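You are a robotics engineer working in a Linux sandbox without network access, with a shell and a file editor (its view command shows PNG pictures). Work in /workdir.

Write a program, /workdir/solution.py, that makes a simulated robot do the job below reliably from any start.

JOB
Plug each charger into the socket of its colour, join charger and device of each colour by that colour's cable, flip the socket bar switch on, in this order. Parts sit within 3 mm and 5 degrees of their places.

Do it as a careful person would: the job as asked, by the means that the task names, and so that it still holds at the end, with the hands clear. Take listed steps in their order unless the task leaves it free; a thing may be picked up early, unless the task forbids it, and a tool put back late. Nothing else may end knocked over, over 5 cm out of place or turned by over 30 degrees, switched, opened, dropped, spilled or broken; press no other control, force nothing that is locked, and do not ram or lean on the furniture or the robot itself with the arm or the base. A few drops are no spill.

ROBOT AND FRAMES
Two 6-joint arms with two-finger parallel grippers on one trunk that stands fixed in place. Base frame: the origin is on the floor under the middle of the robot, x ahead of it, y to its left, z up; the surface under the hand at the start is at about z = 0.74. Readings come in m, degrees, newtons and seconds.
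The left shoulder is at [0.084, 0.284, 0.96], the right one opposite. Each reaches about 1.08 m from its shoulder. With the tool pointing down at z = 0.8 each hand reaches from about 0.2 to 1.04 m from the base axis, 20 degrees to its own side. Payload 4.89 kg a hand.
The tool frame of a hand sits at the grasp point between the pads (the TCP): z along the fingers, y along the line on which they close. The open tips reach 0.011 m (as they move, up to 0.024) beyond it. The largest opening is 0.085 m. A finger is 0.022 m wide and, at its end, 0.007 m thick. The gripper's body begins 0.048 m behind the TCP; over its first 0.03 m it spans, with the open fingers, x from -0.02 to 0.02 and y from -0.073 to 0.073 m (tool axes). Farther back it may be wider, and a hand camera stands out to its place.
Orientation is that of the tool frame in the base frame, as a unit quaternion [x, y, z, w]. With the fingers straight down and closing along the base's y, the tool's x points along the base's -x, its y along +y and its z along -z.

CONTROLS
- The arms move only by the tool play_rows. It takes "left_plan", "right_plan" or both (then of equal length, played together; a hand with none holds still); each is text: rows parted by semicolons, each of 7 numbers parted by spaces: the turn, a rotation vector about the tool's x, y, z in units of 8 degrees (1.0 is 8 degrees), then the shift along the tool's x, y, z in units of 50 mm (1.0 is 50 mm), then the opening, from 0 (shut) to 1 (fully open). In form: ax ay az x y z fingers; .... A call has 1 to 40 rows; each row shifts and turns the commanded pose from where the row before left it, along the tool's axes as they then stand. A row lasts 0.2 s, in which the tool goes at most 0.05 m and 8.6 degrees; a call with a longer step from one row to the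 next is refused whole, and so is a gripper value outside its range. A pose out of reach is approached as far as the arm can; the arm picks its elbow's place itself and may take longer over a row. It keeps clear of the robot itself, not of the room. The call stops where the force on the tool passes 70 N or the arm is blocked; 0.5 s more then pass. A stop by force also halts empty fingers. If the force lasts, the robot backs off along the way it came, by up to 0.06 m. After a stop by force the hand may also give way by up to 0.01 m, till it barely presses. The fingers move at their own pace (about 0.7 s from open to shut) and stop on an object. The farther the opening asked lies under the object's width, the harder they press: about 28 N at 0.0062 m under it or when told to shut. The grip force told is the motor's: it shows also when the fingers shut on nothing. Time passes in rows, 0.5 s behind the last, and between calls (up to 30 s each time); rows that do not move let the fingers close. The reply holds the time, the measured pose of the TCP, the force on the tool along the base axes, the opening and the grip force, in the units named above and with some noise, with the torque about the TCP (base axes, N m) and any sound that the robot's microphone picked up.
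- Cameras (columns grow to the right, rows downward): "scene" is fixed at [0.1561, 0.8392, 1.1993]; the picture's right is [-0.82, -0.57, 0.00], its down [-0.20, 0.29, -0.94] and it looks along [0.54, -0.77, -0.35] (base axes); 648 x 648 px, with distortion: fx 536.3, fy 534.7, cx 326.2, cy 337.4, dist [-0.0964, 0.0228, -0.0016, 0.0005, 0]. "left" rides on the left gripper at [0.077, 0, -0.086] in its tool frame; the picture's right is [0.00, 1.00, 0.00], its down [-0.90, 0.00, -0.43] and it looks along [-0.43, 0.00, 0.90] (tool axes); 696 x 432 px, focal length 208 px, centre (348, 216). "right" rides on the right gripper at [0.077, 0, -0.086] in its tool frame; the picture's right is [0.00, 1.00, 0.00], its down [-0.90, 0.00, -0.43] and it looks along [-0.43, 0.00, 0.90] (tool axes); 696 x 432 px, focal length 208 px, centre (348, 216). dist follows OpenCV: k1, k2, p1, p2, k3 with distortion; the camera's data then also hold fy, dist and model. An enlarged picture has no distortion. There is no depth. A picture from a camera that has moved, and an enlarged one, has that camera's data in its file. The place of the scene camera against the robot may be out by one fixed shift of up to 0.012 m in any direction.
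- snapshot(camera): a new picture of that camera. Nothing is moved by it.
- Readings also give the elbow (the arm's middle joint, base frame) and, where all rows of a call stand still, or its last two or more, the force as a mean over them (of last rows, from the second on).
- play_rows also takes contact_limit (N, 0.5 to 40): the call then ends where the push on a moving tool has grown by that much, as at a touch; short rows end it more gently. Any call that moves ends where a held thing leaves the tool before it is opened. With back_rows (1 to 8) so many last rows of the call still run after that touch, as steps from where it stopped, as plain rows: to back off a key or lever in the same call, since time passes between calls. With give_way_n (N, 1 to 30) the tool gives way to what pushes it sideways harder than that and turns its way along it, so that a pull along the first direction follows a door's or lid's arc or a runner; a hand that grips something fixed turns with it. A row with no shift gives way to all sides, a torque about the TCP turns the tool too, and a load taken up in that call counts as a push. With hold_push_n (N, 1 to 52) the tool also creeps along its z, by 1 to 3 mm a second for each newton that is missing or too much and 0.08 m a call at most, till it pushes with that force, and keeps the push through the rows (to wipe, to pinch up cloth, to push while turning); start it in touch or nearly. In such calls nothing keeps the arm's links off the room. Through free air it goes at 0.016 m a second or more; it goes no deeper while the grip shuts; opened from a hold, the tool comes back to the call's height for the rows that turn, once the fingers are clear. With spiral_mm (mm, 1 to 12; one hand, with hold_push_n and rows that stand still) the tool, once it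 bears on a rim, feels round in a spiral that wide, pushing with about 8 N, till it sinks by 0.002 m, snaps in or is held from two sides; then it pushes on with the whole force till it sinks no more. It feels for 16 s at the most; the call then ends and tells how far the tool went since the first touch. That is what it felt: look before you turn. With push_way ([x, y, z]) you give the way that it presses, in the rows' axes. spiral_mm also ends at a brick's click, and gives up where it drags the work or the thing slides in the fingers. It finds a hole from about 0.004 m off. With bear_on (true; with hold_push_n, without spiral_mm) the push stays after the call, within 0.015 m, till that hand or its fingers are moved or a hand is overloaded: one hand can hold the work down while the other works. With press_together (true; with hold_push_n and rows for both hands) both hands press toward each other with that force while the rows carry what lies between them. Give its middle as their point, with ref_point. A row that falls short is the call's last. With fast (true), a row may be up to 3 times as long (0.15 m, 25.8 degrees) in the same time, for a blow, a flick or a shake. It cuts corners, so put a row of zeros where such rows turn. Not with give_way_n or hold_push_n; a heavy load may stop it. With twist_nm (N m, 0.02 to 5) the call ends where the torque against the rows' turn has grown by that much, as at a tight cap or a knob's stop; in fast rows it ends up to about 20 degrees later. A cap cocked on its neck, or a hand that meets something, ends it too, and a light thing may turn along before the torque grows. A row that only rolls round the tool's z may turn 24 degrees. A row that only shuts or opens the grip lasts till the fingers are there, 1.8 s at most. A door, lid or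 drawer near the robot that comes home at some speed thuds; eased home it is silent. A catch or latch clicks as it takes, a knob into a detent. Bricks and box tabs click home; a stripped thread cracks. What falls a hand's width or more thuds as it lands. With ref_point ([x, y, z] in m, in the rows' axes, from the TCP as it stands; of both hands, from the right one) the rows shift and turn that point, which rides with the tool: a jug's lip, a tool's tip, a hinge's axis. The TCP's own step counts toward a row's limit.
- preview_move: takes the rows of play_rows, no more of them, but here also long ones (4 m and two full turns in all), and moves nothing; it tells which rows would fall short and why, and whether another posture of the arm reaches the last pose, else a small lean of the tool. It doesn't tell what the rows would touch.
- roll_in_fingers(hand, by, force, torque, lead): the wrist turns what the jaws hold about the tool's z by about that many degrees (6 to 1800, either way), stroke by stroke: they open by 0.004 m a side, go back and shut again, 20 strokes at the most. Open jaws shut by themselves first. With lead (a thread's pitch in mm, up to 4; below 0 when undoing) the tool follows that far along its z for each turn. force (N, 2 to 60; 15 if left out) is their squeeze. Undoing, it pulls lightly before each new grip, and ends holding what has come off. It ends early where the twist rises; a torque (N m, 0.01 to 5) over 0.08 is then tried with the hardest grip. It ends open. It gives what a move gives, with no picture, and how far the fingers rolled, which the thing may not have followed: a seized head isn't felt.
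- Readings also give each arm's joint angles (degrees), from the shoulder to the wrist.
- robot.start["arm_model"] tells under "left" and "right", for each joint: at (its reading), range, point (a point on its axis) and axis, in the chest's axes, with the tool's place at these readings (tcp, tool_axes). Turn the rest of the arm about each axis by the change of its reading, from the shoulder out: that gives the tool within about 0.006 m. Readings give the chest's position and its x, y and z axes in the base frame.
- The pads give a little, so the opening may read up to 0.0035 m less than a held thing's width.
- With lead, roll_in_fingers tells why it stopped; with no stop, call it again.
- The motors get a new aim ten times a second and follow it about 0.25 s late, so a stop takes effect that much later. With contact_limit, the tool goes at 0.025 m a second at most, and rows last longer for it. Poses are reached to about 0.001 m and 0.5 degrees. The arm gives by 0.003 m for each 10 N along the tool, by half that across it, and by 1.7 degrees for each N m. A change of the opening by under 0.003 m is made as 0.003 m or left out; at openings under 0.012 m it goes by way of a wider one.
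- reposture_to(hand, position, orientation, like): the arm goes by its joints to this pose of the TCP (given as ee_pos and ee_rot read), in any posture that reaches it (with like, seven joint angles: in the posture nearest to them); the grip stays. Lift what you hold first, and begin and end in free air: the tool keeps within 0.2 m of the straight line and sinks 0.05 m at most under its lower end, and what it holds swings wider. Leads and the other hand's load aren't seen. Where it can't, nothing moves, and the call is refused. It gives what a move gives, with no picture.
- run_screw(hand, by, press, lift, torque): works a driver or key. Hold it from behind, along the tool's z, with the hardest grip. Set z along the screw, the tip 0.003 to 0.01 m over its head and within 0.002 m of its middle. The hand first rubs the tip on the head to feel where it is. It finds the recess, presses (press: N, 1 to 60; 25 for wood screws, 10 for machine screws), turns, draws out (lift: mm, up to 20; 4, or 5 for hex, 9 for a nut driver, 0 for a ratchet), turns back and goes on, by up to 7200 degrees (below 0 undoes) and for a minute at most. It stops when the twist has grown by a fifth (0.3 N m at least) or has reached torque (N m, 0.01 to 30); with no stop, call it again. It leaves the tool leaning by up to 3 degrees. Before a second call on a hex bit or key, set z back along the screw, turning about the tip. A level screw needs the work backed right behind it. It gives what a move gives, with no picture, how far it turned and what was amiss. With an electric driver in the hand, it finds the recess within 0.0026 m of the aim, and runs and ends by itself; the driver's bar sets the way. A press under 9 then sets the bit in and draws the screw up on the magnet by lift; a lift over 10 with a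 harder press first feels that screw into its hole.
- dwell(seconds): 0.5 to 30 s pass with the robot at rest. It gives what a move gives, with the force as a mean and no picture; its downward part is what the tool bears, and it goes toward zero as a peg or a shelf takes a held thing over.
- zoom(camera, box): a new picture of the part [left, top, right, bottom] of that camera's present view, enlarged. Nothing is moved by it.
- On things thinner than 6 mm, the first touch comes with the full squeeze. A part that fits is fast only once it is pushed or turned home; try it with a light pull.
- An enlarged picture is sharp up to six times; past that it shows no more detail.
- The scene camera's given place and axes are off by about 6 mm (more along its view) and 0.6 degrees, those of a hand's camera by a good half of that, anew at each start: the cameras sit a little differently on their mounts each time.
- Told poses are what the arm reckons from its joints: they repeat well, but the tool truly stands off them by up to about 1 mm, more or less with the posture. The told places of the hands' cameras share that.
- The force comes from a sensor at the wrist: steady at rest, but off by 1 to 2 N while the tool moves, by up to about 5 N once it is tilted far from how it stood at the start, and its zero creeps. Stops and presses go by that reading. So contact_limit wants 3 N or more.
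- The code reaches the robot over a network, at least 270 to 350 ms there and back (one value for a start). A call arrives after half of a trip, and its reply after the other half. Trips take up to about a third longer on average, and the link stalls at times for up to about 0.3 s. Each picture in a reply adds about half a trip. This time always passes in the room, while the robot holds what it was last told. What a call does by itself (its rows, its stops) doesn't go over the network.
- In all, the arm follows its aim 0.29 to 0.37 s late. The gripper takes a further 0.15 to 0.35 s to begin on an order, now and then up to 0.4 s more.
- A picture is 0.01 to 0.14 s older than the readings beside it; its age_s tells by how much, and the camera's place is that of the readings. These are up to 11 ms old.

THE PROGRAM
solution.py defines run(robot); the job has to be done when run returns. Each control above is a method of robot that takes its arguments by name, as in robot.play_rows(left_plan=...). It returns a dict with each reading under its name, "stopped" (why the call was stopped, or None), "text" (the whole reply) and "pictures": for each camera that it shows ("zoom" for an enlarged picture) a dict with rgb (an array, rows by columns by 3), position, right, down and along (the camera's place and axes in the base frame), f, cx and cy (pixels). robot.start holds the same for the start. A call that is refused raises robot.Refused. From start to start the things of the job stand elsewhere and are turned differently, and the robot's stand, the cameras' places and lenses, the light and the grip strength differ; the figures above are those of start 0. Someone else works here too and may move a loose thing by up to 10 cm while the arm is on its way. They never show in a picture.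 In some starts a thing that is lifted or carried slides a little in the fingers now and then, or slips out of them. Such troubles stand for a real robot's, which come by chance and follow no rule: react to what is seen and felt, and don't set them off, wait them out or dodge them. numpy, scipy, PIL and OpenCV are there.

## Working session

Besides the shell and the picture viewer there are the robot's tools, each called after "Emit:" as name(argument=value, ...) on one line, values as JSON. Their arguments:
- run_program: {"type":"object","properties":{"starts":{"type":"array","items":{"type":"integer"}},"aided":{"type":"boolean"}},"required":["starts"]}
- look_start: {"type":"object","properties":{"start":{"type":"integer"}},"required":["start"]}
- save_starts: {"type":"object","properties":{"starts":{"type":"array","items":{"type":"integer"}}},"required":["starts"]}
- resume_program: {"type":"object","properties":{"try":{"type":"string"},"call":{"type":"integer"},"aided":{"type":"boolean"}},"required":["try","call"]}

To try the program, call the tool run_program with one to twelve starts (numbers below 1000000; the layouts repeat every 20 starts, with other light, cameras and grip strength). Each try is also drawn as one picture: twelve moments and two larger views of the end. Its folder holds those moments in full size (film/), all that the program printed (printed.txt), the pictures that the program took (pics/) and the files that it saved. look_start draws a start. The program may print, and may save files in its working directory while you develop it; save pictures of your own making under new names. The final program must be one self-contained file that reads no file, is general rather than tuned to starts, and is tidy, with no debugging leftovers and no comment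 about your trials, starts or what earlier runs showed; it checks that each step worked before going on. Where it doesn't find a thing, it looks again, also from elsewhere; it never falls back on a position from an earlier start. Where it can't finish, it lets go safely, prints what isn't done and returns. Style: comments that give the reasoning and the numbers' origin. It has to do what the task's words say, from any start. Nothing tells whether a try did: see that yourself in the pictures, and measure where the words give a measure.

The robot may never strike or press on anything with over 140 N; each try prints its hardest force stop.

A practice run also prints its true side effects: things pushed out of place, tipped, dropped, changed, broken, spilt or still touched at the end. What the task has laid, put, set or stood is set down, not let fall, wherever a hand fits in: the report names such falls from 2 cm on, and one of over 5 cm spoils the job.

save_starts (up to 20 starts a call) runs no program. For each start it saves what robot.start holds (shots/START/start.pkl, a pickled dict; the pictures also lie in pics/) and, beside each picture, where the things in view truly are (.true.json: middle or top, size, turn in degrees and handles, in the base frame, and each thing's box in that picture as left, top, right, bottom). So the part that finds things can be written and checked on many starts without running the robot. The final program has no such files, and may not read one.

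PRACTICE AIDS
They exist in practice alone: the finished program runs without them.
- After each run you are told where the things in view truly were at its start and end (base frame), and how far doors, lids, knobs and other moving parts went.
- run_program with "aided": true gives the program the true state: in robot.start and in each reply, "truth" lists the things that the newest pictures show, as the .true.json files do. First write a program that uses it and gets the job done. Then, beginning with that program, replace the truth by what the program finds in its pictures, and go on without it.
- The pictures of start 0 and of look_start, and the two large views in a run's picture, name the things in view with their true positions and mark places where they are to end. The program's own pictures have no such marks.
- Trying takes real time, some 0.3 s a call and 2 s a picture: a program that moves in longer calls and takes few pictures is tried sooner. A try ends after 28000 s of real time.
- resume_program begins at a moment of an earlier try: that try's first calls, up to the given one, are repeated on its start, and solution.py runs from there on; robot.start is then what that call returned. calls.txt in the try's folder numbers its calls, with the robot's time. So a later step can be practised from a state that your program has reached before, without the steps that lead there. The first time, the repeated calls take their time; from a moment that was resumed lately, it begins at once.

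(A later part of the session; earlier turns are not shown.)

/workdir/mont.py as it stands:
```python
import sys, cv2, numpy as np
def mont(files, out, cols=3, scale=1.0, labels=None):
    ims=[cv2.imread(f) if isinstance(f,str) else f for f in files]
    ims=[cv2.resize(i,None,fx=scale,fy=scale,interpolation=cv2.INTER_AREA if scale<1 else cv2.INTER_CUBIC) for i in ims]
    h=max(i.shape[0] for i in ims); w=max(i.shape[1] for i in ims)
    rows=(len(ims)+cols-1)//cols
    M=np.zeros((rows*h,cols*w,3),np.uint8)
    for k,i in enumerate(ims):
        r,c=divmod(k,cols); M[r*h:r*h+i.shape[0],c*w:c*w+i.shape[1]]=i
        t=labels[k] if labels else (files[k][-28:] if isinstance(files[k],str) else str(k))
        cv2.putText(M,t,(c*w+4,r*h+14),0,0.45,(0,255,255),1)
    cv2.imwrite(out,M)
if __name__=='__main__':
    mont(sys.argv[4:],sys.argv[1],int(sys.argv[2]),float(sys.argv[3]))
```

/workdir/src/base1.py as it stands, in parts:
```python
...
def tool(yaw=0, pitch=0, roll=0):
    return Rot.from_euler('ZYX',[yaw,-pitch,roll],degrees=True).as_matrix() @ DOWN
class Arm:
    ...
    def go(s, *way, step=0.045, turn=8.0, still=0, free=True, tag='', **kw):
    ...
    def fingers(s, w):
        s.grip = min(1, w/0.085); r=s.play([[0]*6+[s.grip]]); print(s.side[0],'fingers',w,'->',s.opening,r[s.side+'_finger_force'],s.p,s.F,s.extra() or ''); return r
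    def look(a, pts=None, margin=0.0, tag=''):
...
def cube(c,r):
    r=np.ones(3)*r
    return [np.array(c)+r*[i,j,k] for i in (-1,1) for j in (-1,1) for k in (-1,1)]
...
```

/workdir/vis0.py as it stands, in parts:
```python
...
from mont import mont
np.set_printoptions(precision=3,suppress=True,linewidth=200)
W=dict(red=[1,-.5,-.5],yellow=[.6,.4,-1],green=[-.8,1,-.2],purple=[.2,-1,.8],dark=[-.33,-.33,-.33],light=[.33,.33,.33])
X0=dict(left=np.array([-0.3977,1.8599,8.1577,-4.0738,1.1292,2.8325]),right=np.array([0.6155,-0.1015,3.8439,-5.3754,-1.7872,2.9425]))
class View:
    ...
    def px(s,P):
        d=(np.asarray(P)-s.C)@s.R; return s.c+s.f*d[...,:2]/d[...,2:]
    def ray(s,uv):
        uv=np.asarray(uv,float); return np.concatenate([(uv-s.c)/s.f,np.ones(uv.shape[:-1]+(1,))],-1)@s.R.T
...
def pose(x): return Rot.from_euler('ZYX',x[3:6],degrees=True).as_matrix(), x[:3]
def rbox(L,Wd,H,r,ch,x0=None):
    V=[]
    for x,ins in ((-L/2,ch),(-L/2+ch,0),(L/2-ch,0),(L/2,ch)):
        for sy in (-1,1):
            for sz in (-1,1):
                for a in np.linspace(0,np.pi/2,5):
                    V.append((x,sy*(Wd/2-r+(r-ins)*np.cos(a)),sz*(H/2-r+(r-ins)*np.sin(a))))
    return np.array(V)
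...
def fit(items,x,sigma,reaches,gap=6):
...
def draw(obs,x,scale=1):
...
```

View /workdir/v/a.png

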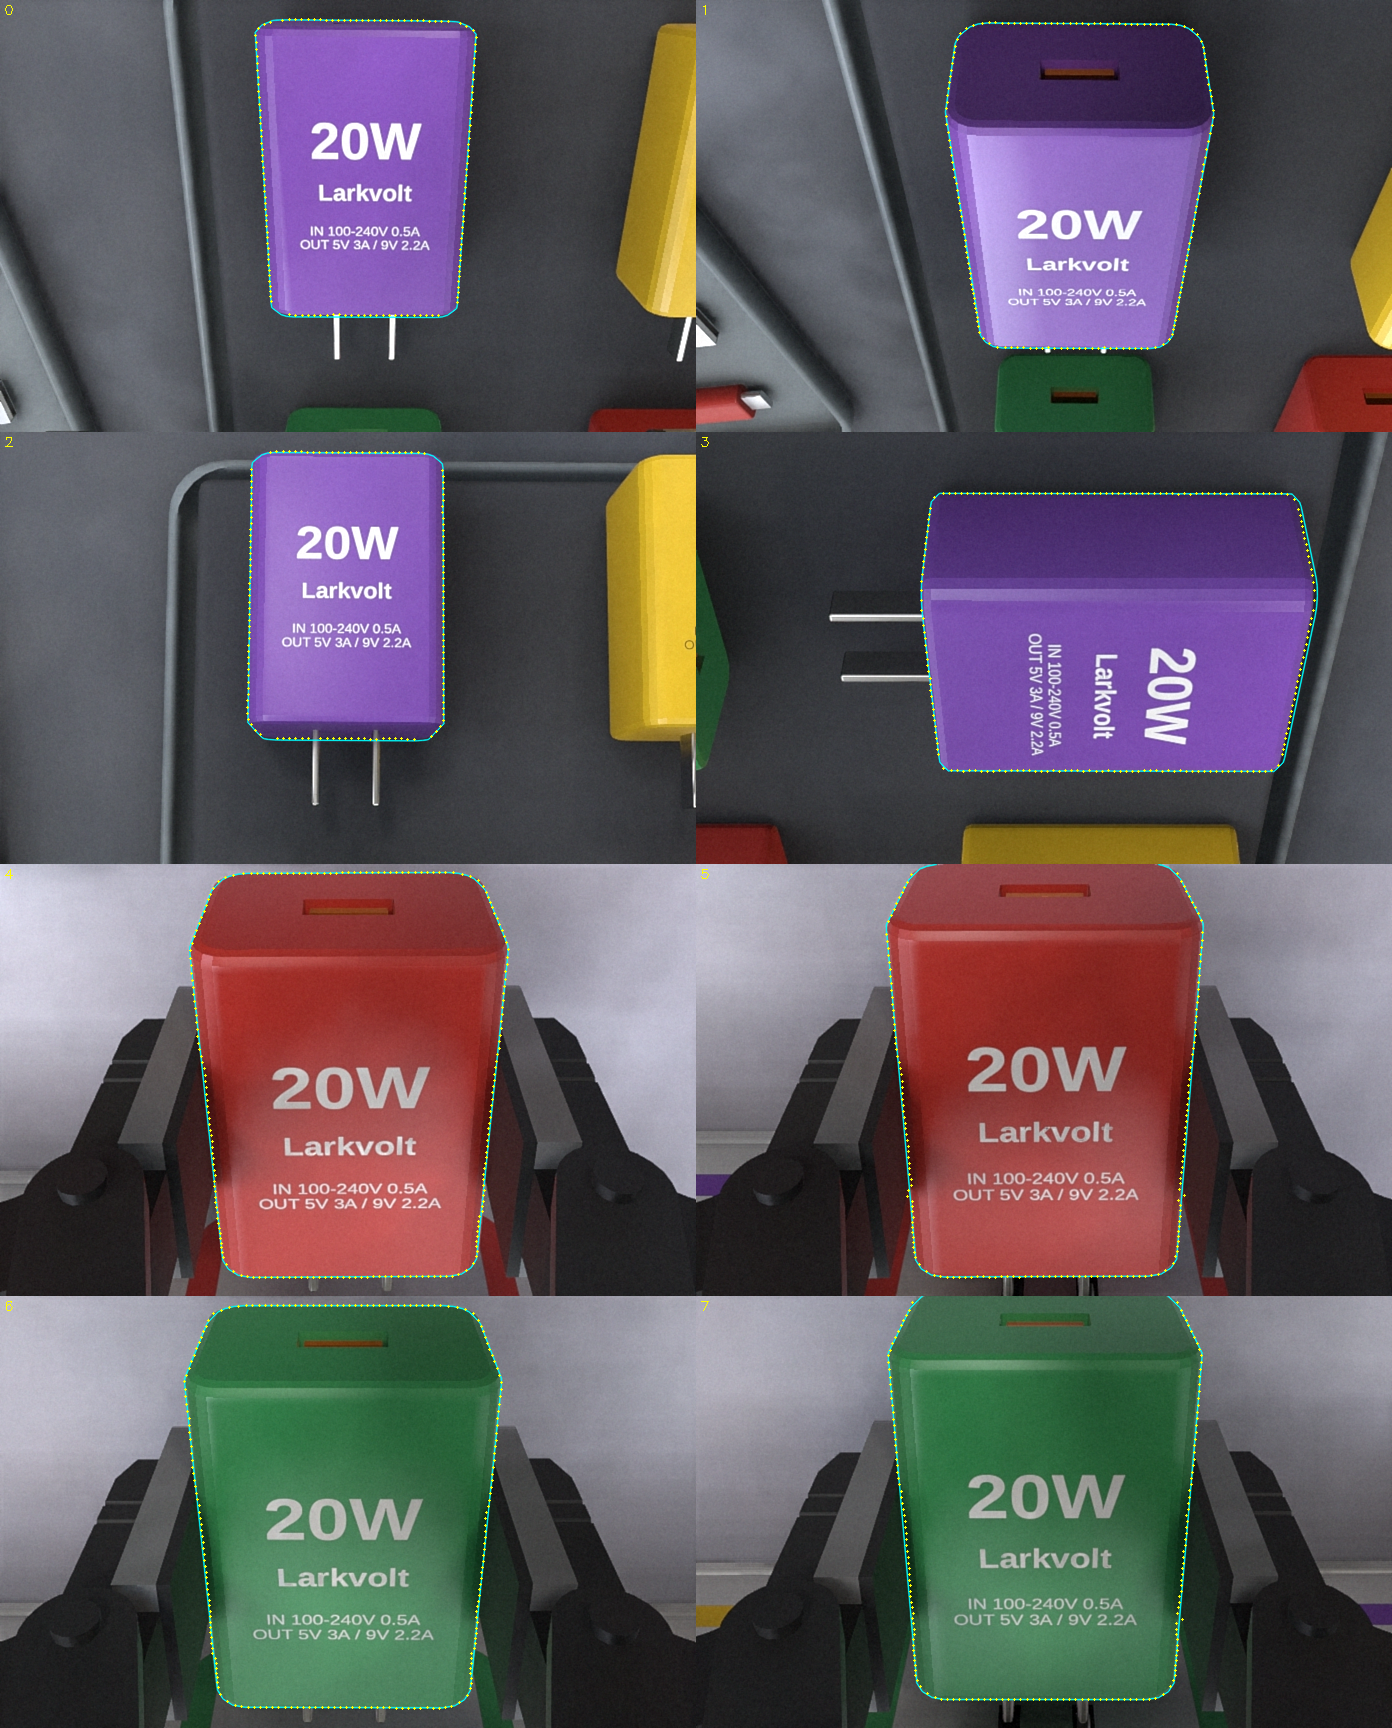

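```bash
cd /workdir; cat > m2.py <<'E'
from vis0 import *
import json
LOG=pickle.load(open('runs/006_start0/log.pkl','rb'))
Vs=[View(l[3],X0[l[0]]) for l in LOG]
def load(p,side):
    d=json.load(open(p+'.json')); d={k:np.array(v) if isinstance(v,list) else v for k,v in d.items()}; d['rgb']=cv2.imread(p+'.png')[...,::-1].copy(); return View(d,X0[side])
old=[load('runs/002_start0/pics/%03d_zoom'%k,'right') for k in (25,28,32,35)]
def tri(vs,uvs):
    A=np.zeros((3,3));b=np.zeros(3)
    for v,uv in zip(vs,uvs):
        d=v.ray(uv); d/=np.linalg.norm(d); P=np.eye(3)-np.outer(d,d); A+=P; b+=P@v.C
    return np.linalg.solve(A,b)
def rect(x):
    u=np.array([-np.sin(np.radians(x[3])),np.cos(np.radians(x[3])),0])
    return np.array([x[:3]+a*u*x[4]/2+[0,0,b*x[5]/2] for a in (-1,1) for b in (-1,1)])
k=1736/4/696
ims=[]
for i,(uo,ua,ub) in enumerate([((278,235),(1036-868,833-807),(94,1156-1076)),((302,278),(602-434,1147-1076),(1593-1302,1150-1076)),((329,235),(180,1371-1345),(1160-868,1398-1345)),((301,265),(1520-1302,1403-1345),(749-434,1697-1614))]):
    vs=[old[i],Vs[14+3*i],Vs[16+3*i]]; P=tri(vs,[uo,np.array(ua)/k,np.array(ub)/k])
    x,m,obs=fit([(v,'dark',rect) for v in vs],[*P,0,10.5,4.5],[3,3,3,1,2,2],[6,4,3,3],gap=4); print(P,x,m)
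    for v,im in zip(vs,draw(obs,x,2)):
        u,w=(v.px(x[:3])*2).astype(int); im=cv2.copyMakeBorder(im,200,200,200,200,0); ims.append(np.clip(im[w+120:w+280,u+60:u+340]*1.8,0,255).astype(np.uint8))
mont(ims,'v/a.png',3,1.5)
# plugs
vs=Vs[26:29]+[load('runs/002_start0/pics/034_right','right')][:0]
ims=[]
for c0,w,h in (([614,-228,748],16,9),([654,-228,748],13,8)):
    def body(x):
        R,t=pose(x); return rbox(*x[6:11])@R.T+t
    x,m,obs=fit([(v,'yellow',body) for v in vs],[*c0,90,0,0,23,w,h,2,.7],[5]*3+[3,1,1]+[3,3,1,1,.5],[25,15,10,5,3,3]); print(x,m)
    ims+=draw(obs,x)
    R,t=pose(x)
    # side and top rectifications
    v=vs[0]; xs=np.arange(-30,30,.1); ys=np.arange(-12,12,.1)
    G=np.stack(np.broadcast_arrays(xs[None],ys[:,None],2.25 if w==16 else 1.3),-1)@R.T+t; uv=v.px(G).astype(np.float32)
    im=cv2.remap(v.rgb[...,::-1],uv[...,0],uv[...,1],cv2.INTER_CUBIC)
    g=im.astype(float); print('along',[(round(xs[j],1),int(g[120,j].mean())) for j in range(400,560,4)])
    print('across',[(round(ys[j],1),int(g[j,450].mean())) for j in range(40,200,4)])
mont(ims,'v/b.png',3,.9)
# charger port
x=np.array([558.1,281.384,774.192,-10.489,0.088,-0.073]);R,t=pose(x); v=Vs[1]
ys=np.arange(-22,22,.05); zs=np.arange(15,-15,-.05)
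G=np.stack(np.broadcast_arrays(-28.25,-ys[None],zs[:,None]),-1)@R.T+t; uv=v.px(G).astype(np.float32)
im=cv2.remap(v.rgb[...,::-1],uv[...,0],uv[...,1],cv2.INTER_CUBIC); im=np.clip(im*2.,0,255).astype(np.uint8)
for y in range(-20,21): cv2.line(im,(440+20*y,0),(440+20*y,15 if y%5 else 40),(255,255,255))
for z in range(-14,15): cv2.line(im,(0,300+20*z),(15 if z%5 else 40,300+20*z),(255,255,255))
cv2.imwrite('v/c.png',im)
E
python3 m2.py; python3 -c "
from mont import *
a,b,c=[cv2.imread(f'v/{k}.png') for k in 'abc']
M=np.zeros((a.shape[0]+b.shape[0],max(a.shape[1]+c.shape[1],b.shape[1]),3),np.uint8); M[:a.shape[0],:a.shape[1]]=a; M[:c.shape[0],a.shape[1]:a.shape[1]+c.shape[1]]=c; M[a.shape[0]:,:b.shape[1]]=b; cv2.imwrite('v/a.png',M)"
```

```text
[699.408  57.205 773.153] [699.041  57.155 773.639   0.075   9.212   3.443] 0.26832318386778475
[699.417 -37.718 782.443] [699.3   -37.719 782.476   0.322   9.28    3.418] 0.17589518470994503
[ 699.365 -132.788  773.028] [ 699.391 -132.711  773.138    0.002    9.268    3.45 ] 0.15334580929604605
[ 699.343 -227.783  780.32 ] [ 700.073 -227.752  779.392    0.082    9.308    3.448] 0.21546041529741955
[ 613.473 -227.262  746.315   90.123   -0.279   -0.09    23.24    15.575    8.214    1.99    -0.133] 0.39870118270546573
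along [(np.float64(10.0), 135), (np.float64(10.4), 135), (np.float64(10.8), 139), (np.float64(11.2), 126), (np.float64(11.6), 127), (np.float64(12.0), 170), (np.float64(12.4), 167), (np.float64(12.8), 165), (np.float64(13.2), 170), (np.float64(13.6), 168), (np.float64(14.0), 170), (np.float64(14.4), 165), (np.float64(14.8), 165), (np.float64(15.2), 167), (np.float64(15.6), 169), (np.float64(16.0), 166), (np.float64(16.4), 165), (np.float64(16.8), 166), (np.float64(17.2), 166), (np.float64(17.6), 165), (np.float64(18.0), 165), (np.float64(18.4), 168), (np.float64(18.8), 167), (np.float64(19.2), 165), (np.float64(19.6), 166), (np.float64(20.0), 165), (np.float64(20.4), 167), (np.float64(20.8), 165), (np.float64(21.2), 161), (np.float64(21.6), 101), (np.float64(22.0), 85), (np.float64(22.4), 85), (np.float64(22.8), 93), (np.float64(23.2), 91), (np.float64(23.6), 91), (np.float64(24.0), 89), (np.float64(24.4), 93), (np.float64(24.8), 95), (np.float64(25.2), 95), (np.float64(25.6), 91)]
across [(np.float64(-8.0), 57), (np.float64(-7.6), 53), (np.float64(-7.2), 54), (np.float64(-6.8), 52), (np.float64(-6.4), 57), (np.float64(-6.0), 111), (np.float64(-5.6), 152), (np.float64(-5.2), 151), (np.float64(-4.8), 155), (np.float64(-4.4), 152), (np.float64(-4.0), 151), (np.float64(-3.6), 155), (np.float64(-3.2), 157), (np.float64(-2.8), 159), (np.float64(-2.4), 160), (np.float64(-2.0), 164), (np.float64(-1.6), 160), (np.float64(-1.2), 162), (np.float64(-0.8), 165), (np.float64(-0.4), 168), (np.float64(-0.0), 168), (np.float64(0.4), 170), (np.float64(0.8), 171), (np.float64(1.2), 173), (np.float64(1.6), 178), (np.float64(2.0), 177), (np.float64(2.4), 179), (np.float64(2.8), 180), (np.float64(3.2), 181), (np.float64(3.6), 186), (np.float64(4.0), 186), (np.float64(4.4), 190), (np.float64(4.8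), 192), (np.float64(5.2), 191), (np.float64(5.6), 197), (np.float64(6.0), 176), (np.float64(6.4), 79), (np.float64(6.8), 80), (np.float64(7.2), 82), (np.float64(7.6), 83)]
[ 653.312 -227.353  746.028   90.01     0.086    5.323   23.49    12.379    9.011    3.013    0.646] 0.25116263957733626
along [(np.float64(10.0), 105), (np.float64(10.4), 109), (np.float64(10.8), 106), (np.float64(11.2), 109), (np.float64(11.6), 102), (np.float64(12.0), 132), (np.float64(12.4), 136), (np.float64(12.8), 137), (np.float64(13.2), 137), (np.float64(13.6), 137), (np.float64(14.0), 138), (np.float64(14.4), 137), (np.float64(14.8), 135), (np.float64(15.2), 137), (np.float64(15.6), 136), (np.float64(16.0), 137), (np.float64(16.4), 136), (np.float64(16.8), 137), (np.float64(17.2), 136), (np.float64(17.6), 135), (np.float64(18.0), 133), (np.float64(18.4), 81), (np.float64(18.8), 72), (np.float64(19.2), 73), (np.float64(19.6), 74), (np.float64(20.0), 72), (np.float64(20.4), 73), (np.float64(20.8), 76), (np.float64(21.2), 79), (np.float64(21.6), 75), (np.float64(22.0), 75), (np.float64(22.4), 80), (np.float64(22.8), 81), (np.float64(23.2), 87), (np.float64(23.6), 85), (np.float64(24.0), 80), (np.float64(24.4), 83), (np.float64(24.8), 84), (np.float64(25.2), 85), (np.float64(25.6), 83)]
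across [(np.float64(-8.0), 77), (np.float64(-7.6), 78), (np.float64(-7.2), 78), (np.float64(-6.8), 72), (np.float64(-6.4), 68), (np.float64(-6.0), 69), (np.float64(-5.6), 66), (np.float64(-5.2), 62), (np.float64(-4.8), 57), (np.float64(-4.4), 55), (np.float64(-4.0), 49), (np.float64(-3.6), 158), (np.float64(-3.2), 190), (np.float64(-2.8), 181), (np.float64(-2.4), 178), (np.float64(-2.0), 171), (np.float64(-1.6), 162), (np.float64(-1.2), 153), (np.float64(-0.8), 147), (np.float64(-0.4), 143), (np.float64(-0.0), 135), (np.float64(0.4), 132), (np.float64(0.8), 126), (np.float64(1.2), 122), (np.float64(1.6), 121), (np.float64(2.0), 119), (np.float64(2.4), 115), (np.float64(2.8), 112), (np.float64(3.2), 117), (np.float64(3.6), 228), (np.float64(4.0), 89), (np.float64(4.4), 73), (np.float64(4.8), 50), (np.float64(5.2), 46), (np.float64(5.6), 53), (np.float64(6.0), 56), (np.float64(6.4), 57), (np.float64(6.8), 59), (np.float64(7.2), 65), (np.float64(7.6), 68)]
```

View /workdir/v/a.png

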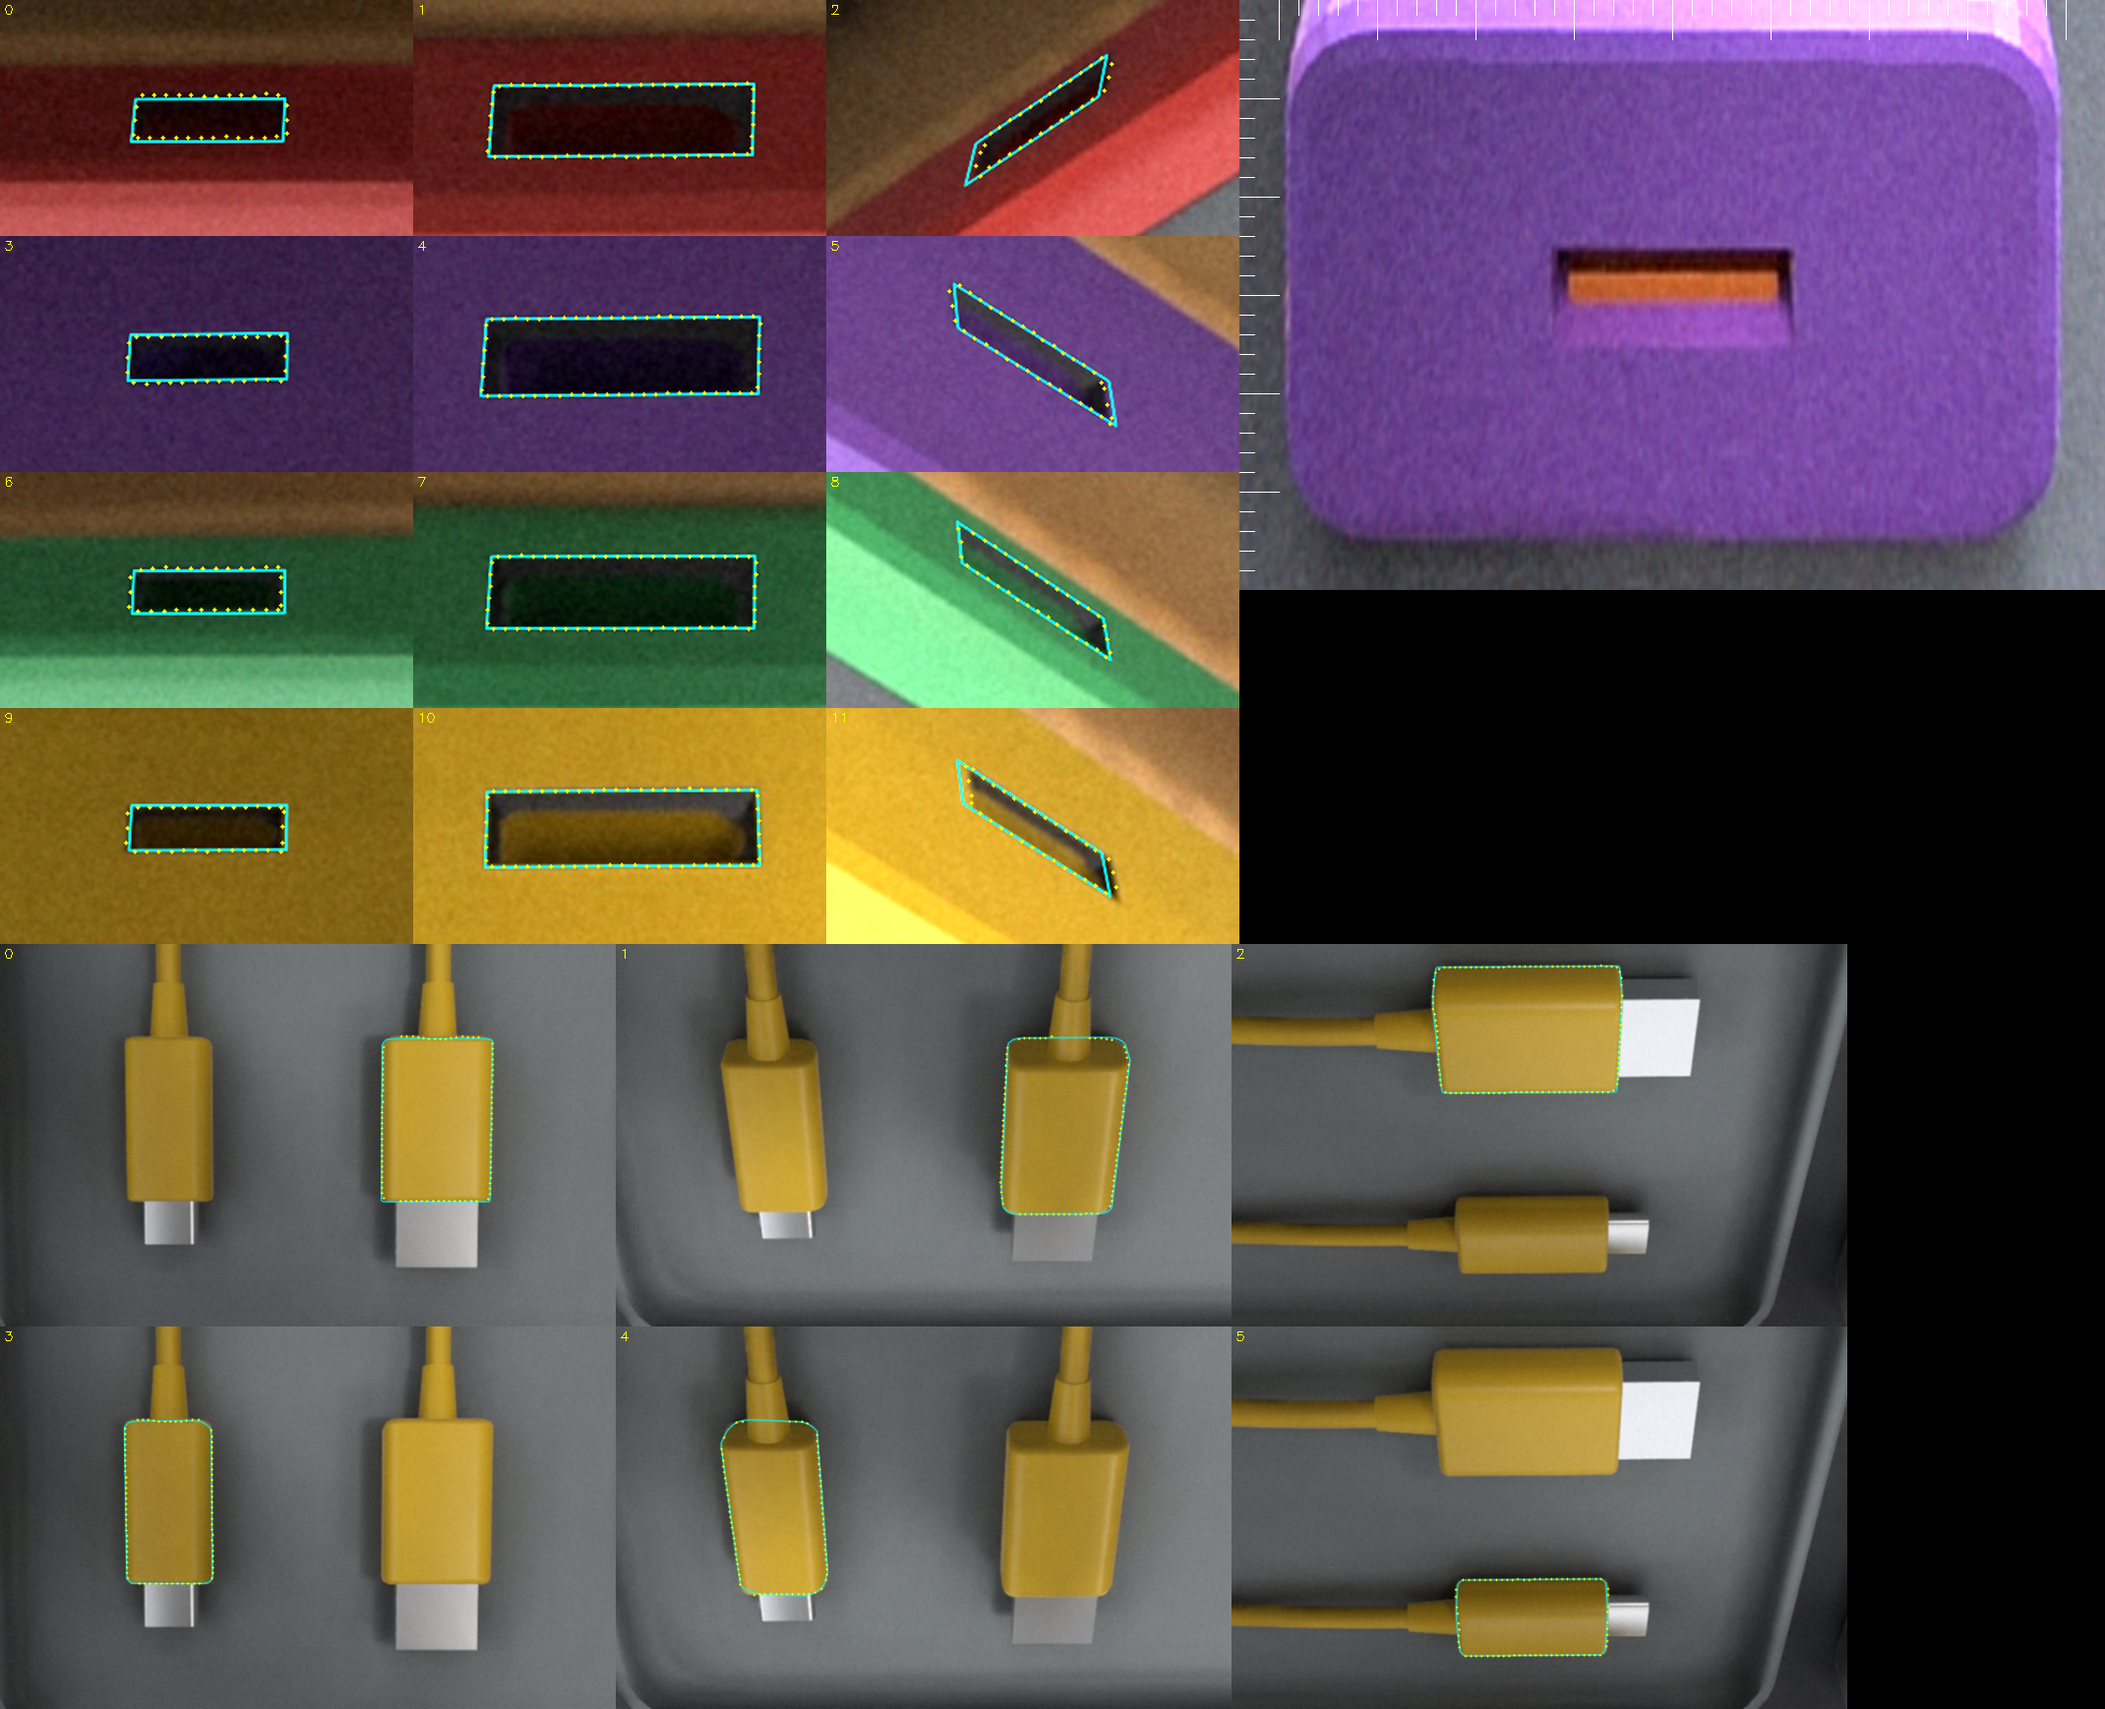

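```bash
cd /workdir; grep -v "^from mont" vis0.py > src/vis0.py; cat > src/exlib.py <<'E'
DD=dict(left=np.array([-1.0,1.45,-.8]),right=np.array([-.7,-.15,-.7]))
CH=rbox(56.5,40.1,27.1,5,1.2); WIDE=rbox(23.3,15.7,8.6,2,.6); SMALL=rbox(23.3,12.5,8,2.2,.6)
def see(a,c,verts,x,sigma,tag,reaches=(25,15,8,4,3,3),half=None):
    R,t=pose(np.array(x,float)); P=(verts*1.0)@R.T+t
    if half is not None: P=np.array(cube([0,0,0],half))@R.T+t
    v=View(a.look((P-DD[a.side])/1000,8,tag),X0[a.side])
    def body(x):
        R,t=pose(x); return verts@R.T+t
    x,m,obs=fit([(v,c,body)],x,sigma,reaches)
    cv2.imwrite('fit_%02d_%s.png'%(len(LOG),tag),draw(obs,x)[0])
    R,t=pose(x); rel=(a.R.T@R, a.R.T@(t-DD[a.side]-a.p*1000))
    print('   see',tag,c,x,'%.2f'%m,'in tool',rel[1]); return x,rel
def toolfor(a,rel,t,R=np.eye(3)):
    Rt=R@rel[0].T; return (np.array(t)-Rt@rel[1]-DD[a.side])/1000,Rt
def predicted(a,rel):
    return np.r_[a.p*1000+DD[a.side]+a.R@rel[1],Rot.from_matrix(a.R@rel[0]).as_euler('ZYX',degrees=True)]
def creep(a,p,R,xs,lim=25):
    for x in xs:
        a.go((p+[x/1000,0,0],R),still=2,free=False,tag='x%.1f'%x)
        if abs(a.F[0])>lim: break
SY=dict(yellow=185.0,green=261.1,purple=337.1,red=413.1)
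E
cat > src/ex5.py <<'E'
def main(robot):
    L, Rr = Arm(robot,'left'), Arm(robot,'right')
    L.go(([0.66,0.33,0.88],tool(-10)))
    for k,(name,c) in enumerate([('red',[0.675,0.34]),('green',[0.661,0.261]),('yellow',[0.582,0.357]),('purple',[0.567,0.279])]):
        u=np.array([np.cos(np.radians(-10)),np.sin(np.radians(-10)),0])
        g=np.r_[c,0.785]-0.008*u
        L.grip=0.062/0.085
        L.go((g+[0,0,0.07],tool(-10)),(g,tool(-10)),step=0.03,tag='at')
        L.fingers(0)
        S=np.array([813.6,SY[name],780.9]); pre=(S+[-44.2-10,0,10]-DD['left'])/1000
        L.go((g+[0,0,0.06],tool(-10)),(pre+[0,0,0.05],tool()),(pre,tool()),step=0.03,tag='pre',still=1)
        x,rel=see(L,name,CH,np.r_[S+[-54,0,0],0,0,0],[5,5,5,3,5,1],'hand')
        p,R=toolfor(L,rel,S+[-44,0,0],np.eye(3))
        L.go((p+[-0.007,0,0],R)); L.go((p+[-0.005,0,0],R)); L.go((p+[-0.003,0,0],R))
        if k==0: creep(L,p,R,range(0,28,2),30)
        elif k==1: L.go((p+[0.024,0,0],R),contact_limit=30,free=False,step=0.002,tag='cl')
        else: L.go((p+[0.022,0,0],R),free=False,step=0.002,still=2,tag='plain')
        see(L,name,CH,predicted(L,rel),[5,5,5,3,5,1],'in')
        p=L.p.copy(); L.go((p,R),still=2,free=False)
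        L.fingers(0.055); see(L,name,CH,predicted(L,rel),[5,5,5,3,5,1],'rel')
        L.go((p+[0,0,0.08],tool()))
E
cat src/base1.py src/vis0.py src/exlib.py src/ex5.py > solution.py
```

```text
(no output)
```

Emit:
run_program(starts=[0])

```text
start 0: the program ran to its end; ended at 108 s after 66 calls; force stops 0; side effects: none; picture: runs/007_start0/film.png
truly, at the start (base frame, m): red charger middle [0.675, 0.34, 0.775], turned 170.0 degrees; green charger middle [0.661, 0.261, 0.775], turned 170.0 degrees; yellow charger middle [0.582, 0.357, 0.775], turned 170.0 degrees; purple charger middle [0.567, 0.279, 0.775], turned 170.0 degrees; red cable middle [0.634, -0.02, 0.746]; red wide plug middle [0.614, 0.144, 0.748], turned 91.0 degrees; red small plug middle [0.654, 0.143, 0.748], turned 88.0 degrees; green cable middle [0.55, -0.02, 0.746]; green wide plug middle [0.53, 0.144, 0.748], turned 91.0 degrees; green small plug middle [0.57, 0.143, 0.748], turned 87.0 degrees; yellow cable middle [0.634, -0.39, 0.746]; yellow wide plug middle [0.614, -0.226, 0.748], turned 91.0 degrees; yellow small plug middle [0.654, -0.227, 0.748], turned 89.0 degrees; purple cable middle [0.55, -0.39, 0.746]; purple wide plug middle [0.53, -0.226, 0.748], turned 91.0 degrees; purple small plug middle [0.57, -0.227, 0.748], turned 89.0 degrees
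truly, at the end (base frame, m): red charger middle [0.691, 0.353, 0.775], turned 174.0 degrees; green charger middle [0.795, 0.26, 0.781], turned 1.0 degrees; yellow charger middle [0.795, 0.184, 0.781], turned 13.0 degrees; purple charger middle [0.794, 0.336, 0.781], turned 10.0 degrees; red cable middle [0.634, -0.02, 0.746]; red wide plug middle [0.614, 0.144, 0.748], turned 91.0 degrees; red small plug middle [0.654, 0.143, 0.748], turned 88.0 degrees; green cable middle [0.55, -0.02, 0.746]; green wide plug middle [0.53, 0.144, 0.748], turned 91.0 degrees; green small plug middle [0.57, 0.143, 0.748], turned 87.0 degrees; yellow cable middle [0.634, -0.39, 0.746]; yellow wide plug middle [0.614, -0.226, 0.748], turned 91.0 degrees; yellow small plug middle [0.654, -0.227, 0.748], turned 89.0 degrees; purple cable middle [0.55, -0.39, 0.746]; purple wide plug middle [0.53, -0.226, 0.748], turned 91.0 degrees; purple small plug middle [0.57, -0.227, 0.748], turned 89.0 degrees
[-0.608 -0.253  9.672]
l  t 72.9 [0.763 0.184 0.791] e [-0.   0.4 -0.2] [-0.2 -0.1  0.2] F [-0.2 -0.1 -0.2] T [0.01, -0.04, 0.01] o 0.04 28.2  
l  t 74.0 [0.765 0.184 0.791] e [-0.3 -0.  -0.2] [-0.2 -0.1  0.2] F [-0.4 -0.1 -0.2] T [0.01, -0.08, 0.0] o 0.04 27.7  
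l  t 75.3 [0.767 0.184 0.791] e [ 0.3  0.2 -0.6] [-0.2 -0.1  0.2] F [-0.8 -0.1 -0.8] T [0.01, -0.15, 0.01] o 0.04 27.6  
l plain t 79.3 [0.787 0.183 0.79 ] e [-5.2 -0.2 -0.9] [0.  0.6 0.1] F [-16.72   0.12   0.58] T [0.03, 0.11, -0.02] o 0.04 27.7  ['heard: snap']
   see in yellow [785.94  185.123 779.777   0.245   0.397   0.532] 0.43 in tool [-0.301  0.072  9.923]
l  t 81.5 [0.787 0.184 0.79 ] e [-0.1  0.1 -0.1] [-0.1  0.3  0.1] F [-0.31 -0.36 -0.17] T [-0.03, 0.2, -0.1] o 0.04 27.3  
l fingers 0.055 -> 0.0551 0.0 [0.787 0.184 0.79 ] [-0.1  -0.19  0.14] 
   see rel yellow [785.794 184.909 779.726  -0.116   0.267   0.188] 0.28 in tool [-0.173 -0.221  9.873]
l  t 84.8 [0.786 0.184 0.87 ] e [-0.2  0.3 -0.4] [0.2 0.2 0.3] F [-0.1  0.5 -0.1] T [-0.07, -0.03, 0.01] o 0.0551 0.0  
l at t 88.1 [0.559 0.281 0.786] e [-0.1  0.7  0.7] [-0.1  0.  -0.2] F [-0.1 -0.1  0.6] T [0.01, -0.03, 0.0] o 0.0621 0.1  
l fingers 0 -> 0.04 27.8 [0.559 0.281 0.786] [-0.26 -0.12  0.83] 
l pre t 93.7 [0.76  0.336 0.791] e [-0.3  0.4 -0.2] [ 0.  -0.1  0. ] F [-0.1 -0.1  0.2] T [-0.01, -0.04, 0.0] o 0.04 28.0  
   see hand purple [759.68  337.102 780.122   0.087   0.503  -0.209] 0.24 in tool [-0.559 -0.448 10.579]
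l  t 95.4 [0.763 0.336 0.792] e [-0.   0.   0.2] [0.1 0.2 0.1] F [-0.5 -0.1 -0.3] T [0.0, -0.09, -0.02] o 0.04 27.6  
l  t 96.6 [0.765 0.336 0.792] e [-0.2 -0.1 -0.1] [0.1 0.2 0.1] F [-0.2 -0.5 -0.2] T [0.06, -0.05, -0.02] o 0.04 27.4  
l  t 97.7 [0.767 0.336 0.792] e [ 0.3  0.3 -0.3] [0.1 0.2 0.1] F [-0.5  0.3 -0.6] T [-0.05, -0.08, -0.01] o 0.04 27.4  
l plain t 101.7 [0.786 0.336 0.792] e [-5.8 -0.4 -0.5] [ 0.1  0.8 -0. ] F [-17.42   0.55   1.62] T [-0.06, 0.05, -0.01] o 0.04 27.9  ['heard: snap']
   see in purple [785.518 337.147 780.136  -0.112   0.166  -0.057] 0.28 in tool [-0.462 -0.068 10.862]
l  t 103.8 [0.786 0.336 0.792] e [ 0.   0.  -0.2] [ 0.   0.5 -0. ] F [-0.2   0.39 -2.55] T [-0.11, 0.11, -0.02] o 0.04 27.6  
l fingers 0.055 -> 0.0548 0.2 [0.786 0.336 0.793] [ 0.02 -0.01 -0.81] 
   see rel purple [785.394 337.115 780.055  -0.144  -0.028   0.078] 0.23 in tool [-0.175 -0.03  11.947]
l  t 107.4 [0.785 0.335 0.872] e [-0.8 -0.4  0.3] [ 0.2 -0.2 -0.1] F [ 0.3  0.1 -0.1] T [-0.01, 0.01, 0.0] o 0.0551 0.0
```

```bash
cd /workdir; D=$(ls -d runs/*|tail -1); head -52 $D/printed.txt; tail -3 $D/calls.txt
```

```text
l  t 1.7 [0.66  0.33  0.879] e [-0.1  0.2 -0.5] [-0.  -0.1  0. ] F [ 0.  -0.2  0.4] T [0.02, -0.01, 0.01] o 0.0853 0.1  
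l at t 3.5 [0.667 0.341 0.785] e [ 0.2 -0.1  0.3] [-0.1  0.1  0. ] F [-0.2  0.1  0.8] T [-0.01, -0.05, 0.01] o 0.0623 0.0  
l fingers 0 -> 0.04 27.7 [0.667 0.341 0.785] [-0.16  0.29  0.55] 
l pre t 7.7 [0.727 0.387 0.843] e [-33.7 -24.9  51.3] [ 0.2 -0.1 -3.7] F [-0.4  0.1  0.5] T [-0.01, -0.06, 0.0] o 0.0293 0.0 stopped in row 5 (left hand): the held thing left the tool; the commanded pose is now the measured one ['stopped in row 5 (left hand): the held thing left the tool; the commanded pose is now the measured one']
   see hand red [759.6   413.065 780.893   2.227  -1.292   0.   ] 0.13 in tool [-32.128  26.684  61.476]
l  t 9.4 [0.731 0.388 0.843] e [ 0.3  0.2 -0.4] [-0.2 -0.  -0.1] F [-0.7  0.3  0.7] T [-0.04, -0.12, -0.01] o 0.0 22.6  
l  t 10.5 [0.732 0.388 0.844] e [ 0.   0.1 -0.1] [-0.2 -0.   0.1] F [-0.5 -0.4 -0.1] T [0.05, -0.09, -0.01] o 0.0 22.3  
l  t 11.9 [0.735 0.389 0.844] e [ 0.3  0.3 -0.3] [-0.2 -0.   0.1] F [-0.2  0.2  0.4] T [-0.04, -0.04, -0.01] o 0.0 22.5  
l x0.0 t 13.4 [0.737 0.388 0.843] e [-0.1 -0.4 -0.4] [-0.2 -0.   0.1] F [-0.57  0.2   0.4 ] T [-0.05, -0.1, 0.01] o 0.0 22.6  
l x2.0 t 15.0 [0.739 0.388 0.844] e [ 0.1  0.  -0.1] [-0.2 -0.   0.1] F [-0.25 -0.36  0.33] T [0.0, -0.02, -0.01] o 0.0 22.6  
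l x4.0 t 16.6 [0.741 0.388 0.844] e [-0.1 -0.3  0.1] [-0.2 -0.   0.1] F [-0.43  0.26  0.04] T [-0.09, -0.07, 0.0] o 0.0 22.6  
l x6.0 t 18.1 [0.743 0.388 0.844] e [0.2 0.1 0.1] [-0.2 -0.   0.1] F [-0.27  0.13  0.41] T [-0.01, -0.08, -0.01] o 0.0 22.3  
l x8.0 t 19.7 [0.745 0.388 0.844] e [-0.1 -0.1  0. ] [-0.2 -0.   0.1] F [-0.34 -0.03  0.07] T [-0.07, -0.07, 0.0] o 0.0 22.2  
l x10.0 t 21.2 [0.747 0.388 0.844] e [-0.2  0.1  0.2] [-0.2 -0.   0.1] F [-0.5   0.   -0.02] T [0.01, -0.09, 0.0] o 0.0 22.2  
l x12.0 t 22.9 [0.749 0.388 0.844] e [-0.4 -0.2  0. ] [-0.2 -0.   0.1] F [-0.37 -0.06  0.18] T [-0.01, -0.05, 0.0] o 0.0 22.1  
l x14.0 t 24.4 [0.751 0.388 0.844] e [0.2 0.  0.1] [-0.2 -0.   0.1] F [-0.2   0.18  0.12] T [-0.06, -0.06, 0.0] o 0.0 22.3  
l x16.0 t 25.9 [0.753 0.388 0.844] e [-0.3 -0.5  0.3] [-0.2 -0.   0.1] F [-0.49  0.3   0.49] T [-0.06, -0.1, 0.0] o 0.0 23.2  
l x18.0 t 27.5 [0.755 0.388 0.844] e [-0.1 -0.4  0.1] [-0.2 -0.   0.1] F [-0.27  0.05  0.54] T [0.0, -0.08, 0.01] o 0.0 22.4  
l x20.0 t 29.1 [0.757 0.388 0.844] e [-0.1  0.1  0. ] [-0.2 -0.   0.1] F [-0.33 -0.19  0.45] T [-0.01, -0.07, 0.0] o 0.0 23.0  
l x22.0 t 30.6 [0.759 0.388 0.843] e [ 0.  -0.3 -0.4] [-0.2 -0.   0.1] F [-0.25 -0.14  0.42] T [-0.03, -0.08, -0.01] o 0.0 22.5  
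l x24.0 t 32.2 [0.762 0.388 0.843] e [ 0.4 -0.1 -0.4] [-0.2 -0.   0.1] F [-0.42  0.07  0.38] T [-0.02, -0.06, 0.0] o 0.0 22.8  
l x26.0 t 33.8 [0.763 0.388 0.844] e [-0.3 -0.3 -0.3] [-0.2 -0.   0.1] F [-0.46 -0.28  0.38] T [0.02, -0.09, 0.0] o 0.0 22.9  
   see in red [796.62  415.269 783.699  -1.069   8.208  -0.354] 0.19 in tool [-33.071  29.38   58.322]
l  t 35.9 [0.763 0.388 0.844] e [0. 0. 0.] [-0.2 -0.   0.1] F [-0.51 -0.22  0.36] T [0.01, -0.1, 0.0] o 0.0 22.5  
l fingers 0.055 -> 0.0551 0.1 [0.763 0.388 0.843] [-0.38  0.08  0.16] 
   see rel red [800.018 404.861 777.199  -0.11  -41.127   0.042] 0.07 in tool [-37.692  18.79   63.869]
l  t 39.9 [0.764 0.388 0.923] e [ 0.8 -0.3 -0.6] [ 0.2  0.  -0.1] F [-0.1  0.1 -0.1] T [-0.02, -0.04, -0.01] o 0.0551 0.1  
l at t 42.9 [0.653 0.262 0.784] e [-0.4  0.  -0.7] [ 0.1  0.3 -0.1] F [0.  0.  0.5] T [-0.01, -0.02, 0.01] o 0.0621 0.1  
l fingers 0 -> 0.04 28.1 [0.653 0.262 0.785] [-0.26  0.16  0.7 ] 
l pre t 48.0 [0.761 0.259 0.791] e [ 0.3 -0.4 -0.4] [ 0.  -0.1  0. ] F [ 0.1  0.2 -0.5] T [-0.03, -0.01, 0.0] o 0.04 27.5  
   see hand green [759.995 260.773 780.903  -0.18   -0.052   0.056] 0.22 in tool [-0.276  0.023  9.597]
l  t 49.8 [0.763 0.26  0.791] e [-0.3  0.2 -0.6] [ 0.1 -0.1 -0.2] F [0.  0.1 0.3] T [-0.02, -0.02, 0.0] o 0.04 28.0  
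l  t 50.9 [0.765 0.26  0.791] e [ 0.2 -0.1 -0.4] [ 0.1 -0.1 -0.2] F [-0.2 -0.2 -0.2] T [0.01, -0.05, 0.0] o 0.04 27.6  
l  t 52.1 [0.768 0.26  0.791] e [ 0.4 -0.1 -0.5] [ 0.1 -0.1 -0.2] F [ 0.   0.  -0.1] T [0.0, -0.02, 0.0] o 0.04 27.6  
l cl t 55.8 [0.787 0.26  0.791] e [-7.   0.3 -0.6] [ 0.2  0.8 -0.2] F [-21.8   1.    2.9] T [0.04, 0.02, 0.05] o 0.04 27.4  ['heard: snap']
   see in green [785.877 261.164 779.971  -0.126   0.419  -0.136] 0.35 in tool [ 0.304 -0.206  9.933]
l  t 58.1 [0.787 0.26  0.79 ] e [-0.2  0.  -0.3] [0.2 0.2 0. ] F [-0.98 -0.18 -0.19] T [0.1, 0.14, -0.16] o 0.04 27.4  
l fingers 0.055 -> 0.0551 0.0 [0.787 0.26  0.79 ] [-0.54 -0.38  0.14] 
   see rel green [785.791 261.2   779.711  -0.056  -0.094   0.056] 0.27 in tool [ 0.289 -0.149  9.989]
l  t 61.6 [0.787 0.26  0.871] e [-0.4 -0.2 -0.2] [0.  0.1 0.2] F [-0.6 -0.2 -0.3] T [0.02, -0.09, -0.01] o 0.0551 0.1  
l at t 64.8 [0.574 0.358 0.785] e [ 0.3 -0.4 -0.3] [0.3 0.3 0. ] F [-0.4  0.4  0.5] T [-0.07, -0.06, 0.0] o 0.0621 0.1  
l fingers 0 -> 0.04 27.6 [0.574 0.358 0.785] [-0.31  0.42  0.72] 
l pre t 71.1 [0.76  0.184 0.791] e [ 0.1  0.1 -0.3] [0.1 0.  0. ] F [-0.2 -0.2  0.1] T [0.04, -0.04, 0.01] o 0.04 27.6  
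   see hand yellow [760.108 184.917 780.928  -0.222   0.294  -0.456] 0.23 in tool [-0.608 -0.253  9.672]
l  t 72.9 [0.763 0.184 0.791] e [-0.   0.4 -0.2] [-0.2 -0.1  0.2] F [-0.2 -0.1 -0.2] T [0.01, -0.04, 0.01] o 0.04 28.2  
l  t 74.0 [0.765 0.184 0.791] e [-0.3 -0.  -0.2] [-0.2 -0.1  0.2] F [-0.4 -0.1 -0.2] T [0.01, -0.08, 0.0] o 0.04 27.7  
l  t 75.3 [0.767 0.184 0.791] e [ 0.3  0.2 -0.6] [-0.2 -0.1  0.2] F [-0.8 -0.1 -0.8] T [0.01, -0.15, 0.01] o 0.04 27.6  
l plain t 79.3 [0.787 0.183 0.79 ] e [-5.2 -0.2 -0.9] [0.  0.6 0.1] F [-16.72   0.12   0.58] T [0.03, 0.11, -0.02] o 0.04 27.7  ['heard: snap']
   see in yellow [785.94  185.123 779.777   0.245   0.397   0.532] 0.43 in tool [-0.301  0.072  9.923]
l  t 81.5 [0.787 0.184 0.79 ] e [-0.1  0.1 -0.1] [-0.1  0.3  0.1] F [-0.31 -0.36 -0.17] T [-0.03, 0.2, -0.1] o 0.04 27.3  
l fingers 0.055 -> 0.0551 0.0 [0.787 0.184 0.79 ] [-0.1  -0.19  0.14] 
   see rel yellow [785.794 184.909 779.726  -0.116   0.267   0.188] 0.28 in tool [-0.173 -0.221  9.873]
64 105.4 s play_rows
65 105.8 s zoom
66 107.4 s play_rows
```

```bash
cd /workdir; cat > src/ex6.py <<'E'
def pick(a,c,verts,x0,back=2.5):
    x0=np.array(x0,float); R,t=pose(x0); yaw=x0[3]
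    a.grip=0.03/0.085
    g=(t-back*R[:,0]-DD[a.side])/1000
    a.go((np.r_[g[:2],0.85],tool(yaw)),(np.r_[g[:2]+0.01*R[:2,0],0.80],tool(yaw)),still=1,tag='over')
    x,rel=see(a,c,verts,x0,[5,5,1,5,.5,.5],'lying',half=[22,10,5])
    R,t=pose(x); yaw=x[3]; g=(t-back*R[:,0]-DD[a.side])/1000
    a.go((np.r_[g[:2],0.785],tool(yaw)),(np.r_[g[:2],0.773],tool(yaw)),step=0.01)
    a.go((np.r_[g[:2],0.760],tool(yaw)),step=0.001,contact_limit=4,free=False,tag='touch')
    a.go((np.r_[g[:2],a.p[2]+0.0015],tool(yaw)),still=1)
    a.fingers(0)
    x,rel=see(a,c,verts,x,[3,3,2,3,3,1],'grip',half=[22,10,5])
    return rel
def main(robot):
    L, Rr = Arm(robot,'left'), Arm(robot,'right')
    L.go(([0.6,0.2,0.87],tool(90)))
    rel=pick(L,'green',WIDE,[529,144.5,747.5,90,0,0])
    P=np.array([785.8-28.25,261.2,779.8])
    p,R=toolfor(L,rel,P+[-21.3,0,0])
    L.go((L.p+[0,0,0.05],L.R),step=0.02,tag='lift'); robot.snapshot(camera='scene')
    see(L,'green',WIDE,predicted(L,rel),[2,1,2,2,5,1],'lifted',half=[22,10,5])
    L.go((p+[-0.05,0,0.03],R),(p+[-0.012,0,0],R),step=0.02,still=1); robot.snapshot(camera='scene')
    x,rel=see(L,'green',WIDE,predicted(L,rel),[2,1,2,2,5,1],'hand',half=[26,10,5])
    L.look(cube(p+[0.03,0,-0.02],[0.04,0.025,0.014]),3,'both')
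    p,R=toolfor(L,rel,P+[-21.3,0,0])
    L.go((p+[-0.007,0,0],R)); L.go((p+[-0.005,0,0],R)); L.go((p+[-0.002,0,0],R),still=1)
    see(L,'green',WIDE,predicted(L,rel),[2,1,2,2,5,1],'near',half=[26,10,5])
    creep(L,p,R,np.arange(0,18,1.5),16)
    see(L,'green',WIDE,predicted(L,rel),[2,1,2,2,5,1],'in',half=[26,10,5])
E
cat src/base1.py src/vis0.py src/exlib.py src/ex6.py | sed 's/np.set_printoptions(precision=3/np.set_printoptions(precision=4/' > solution.py
```

```text
(no output)
```

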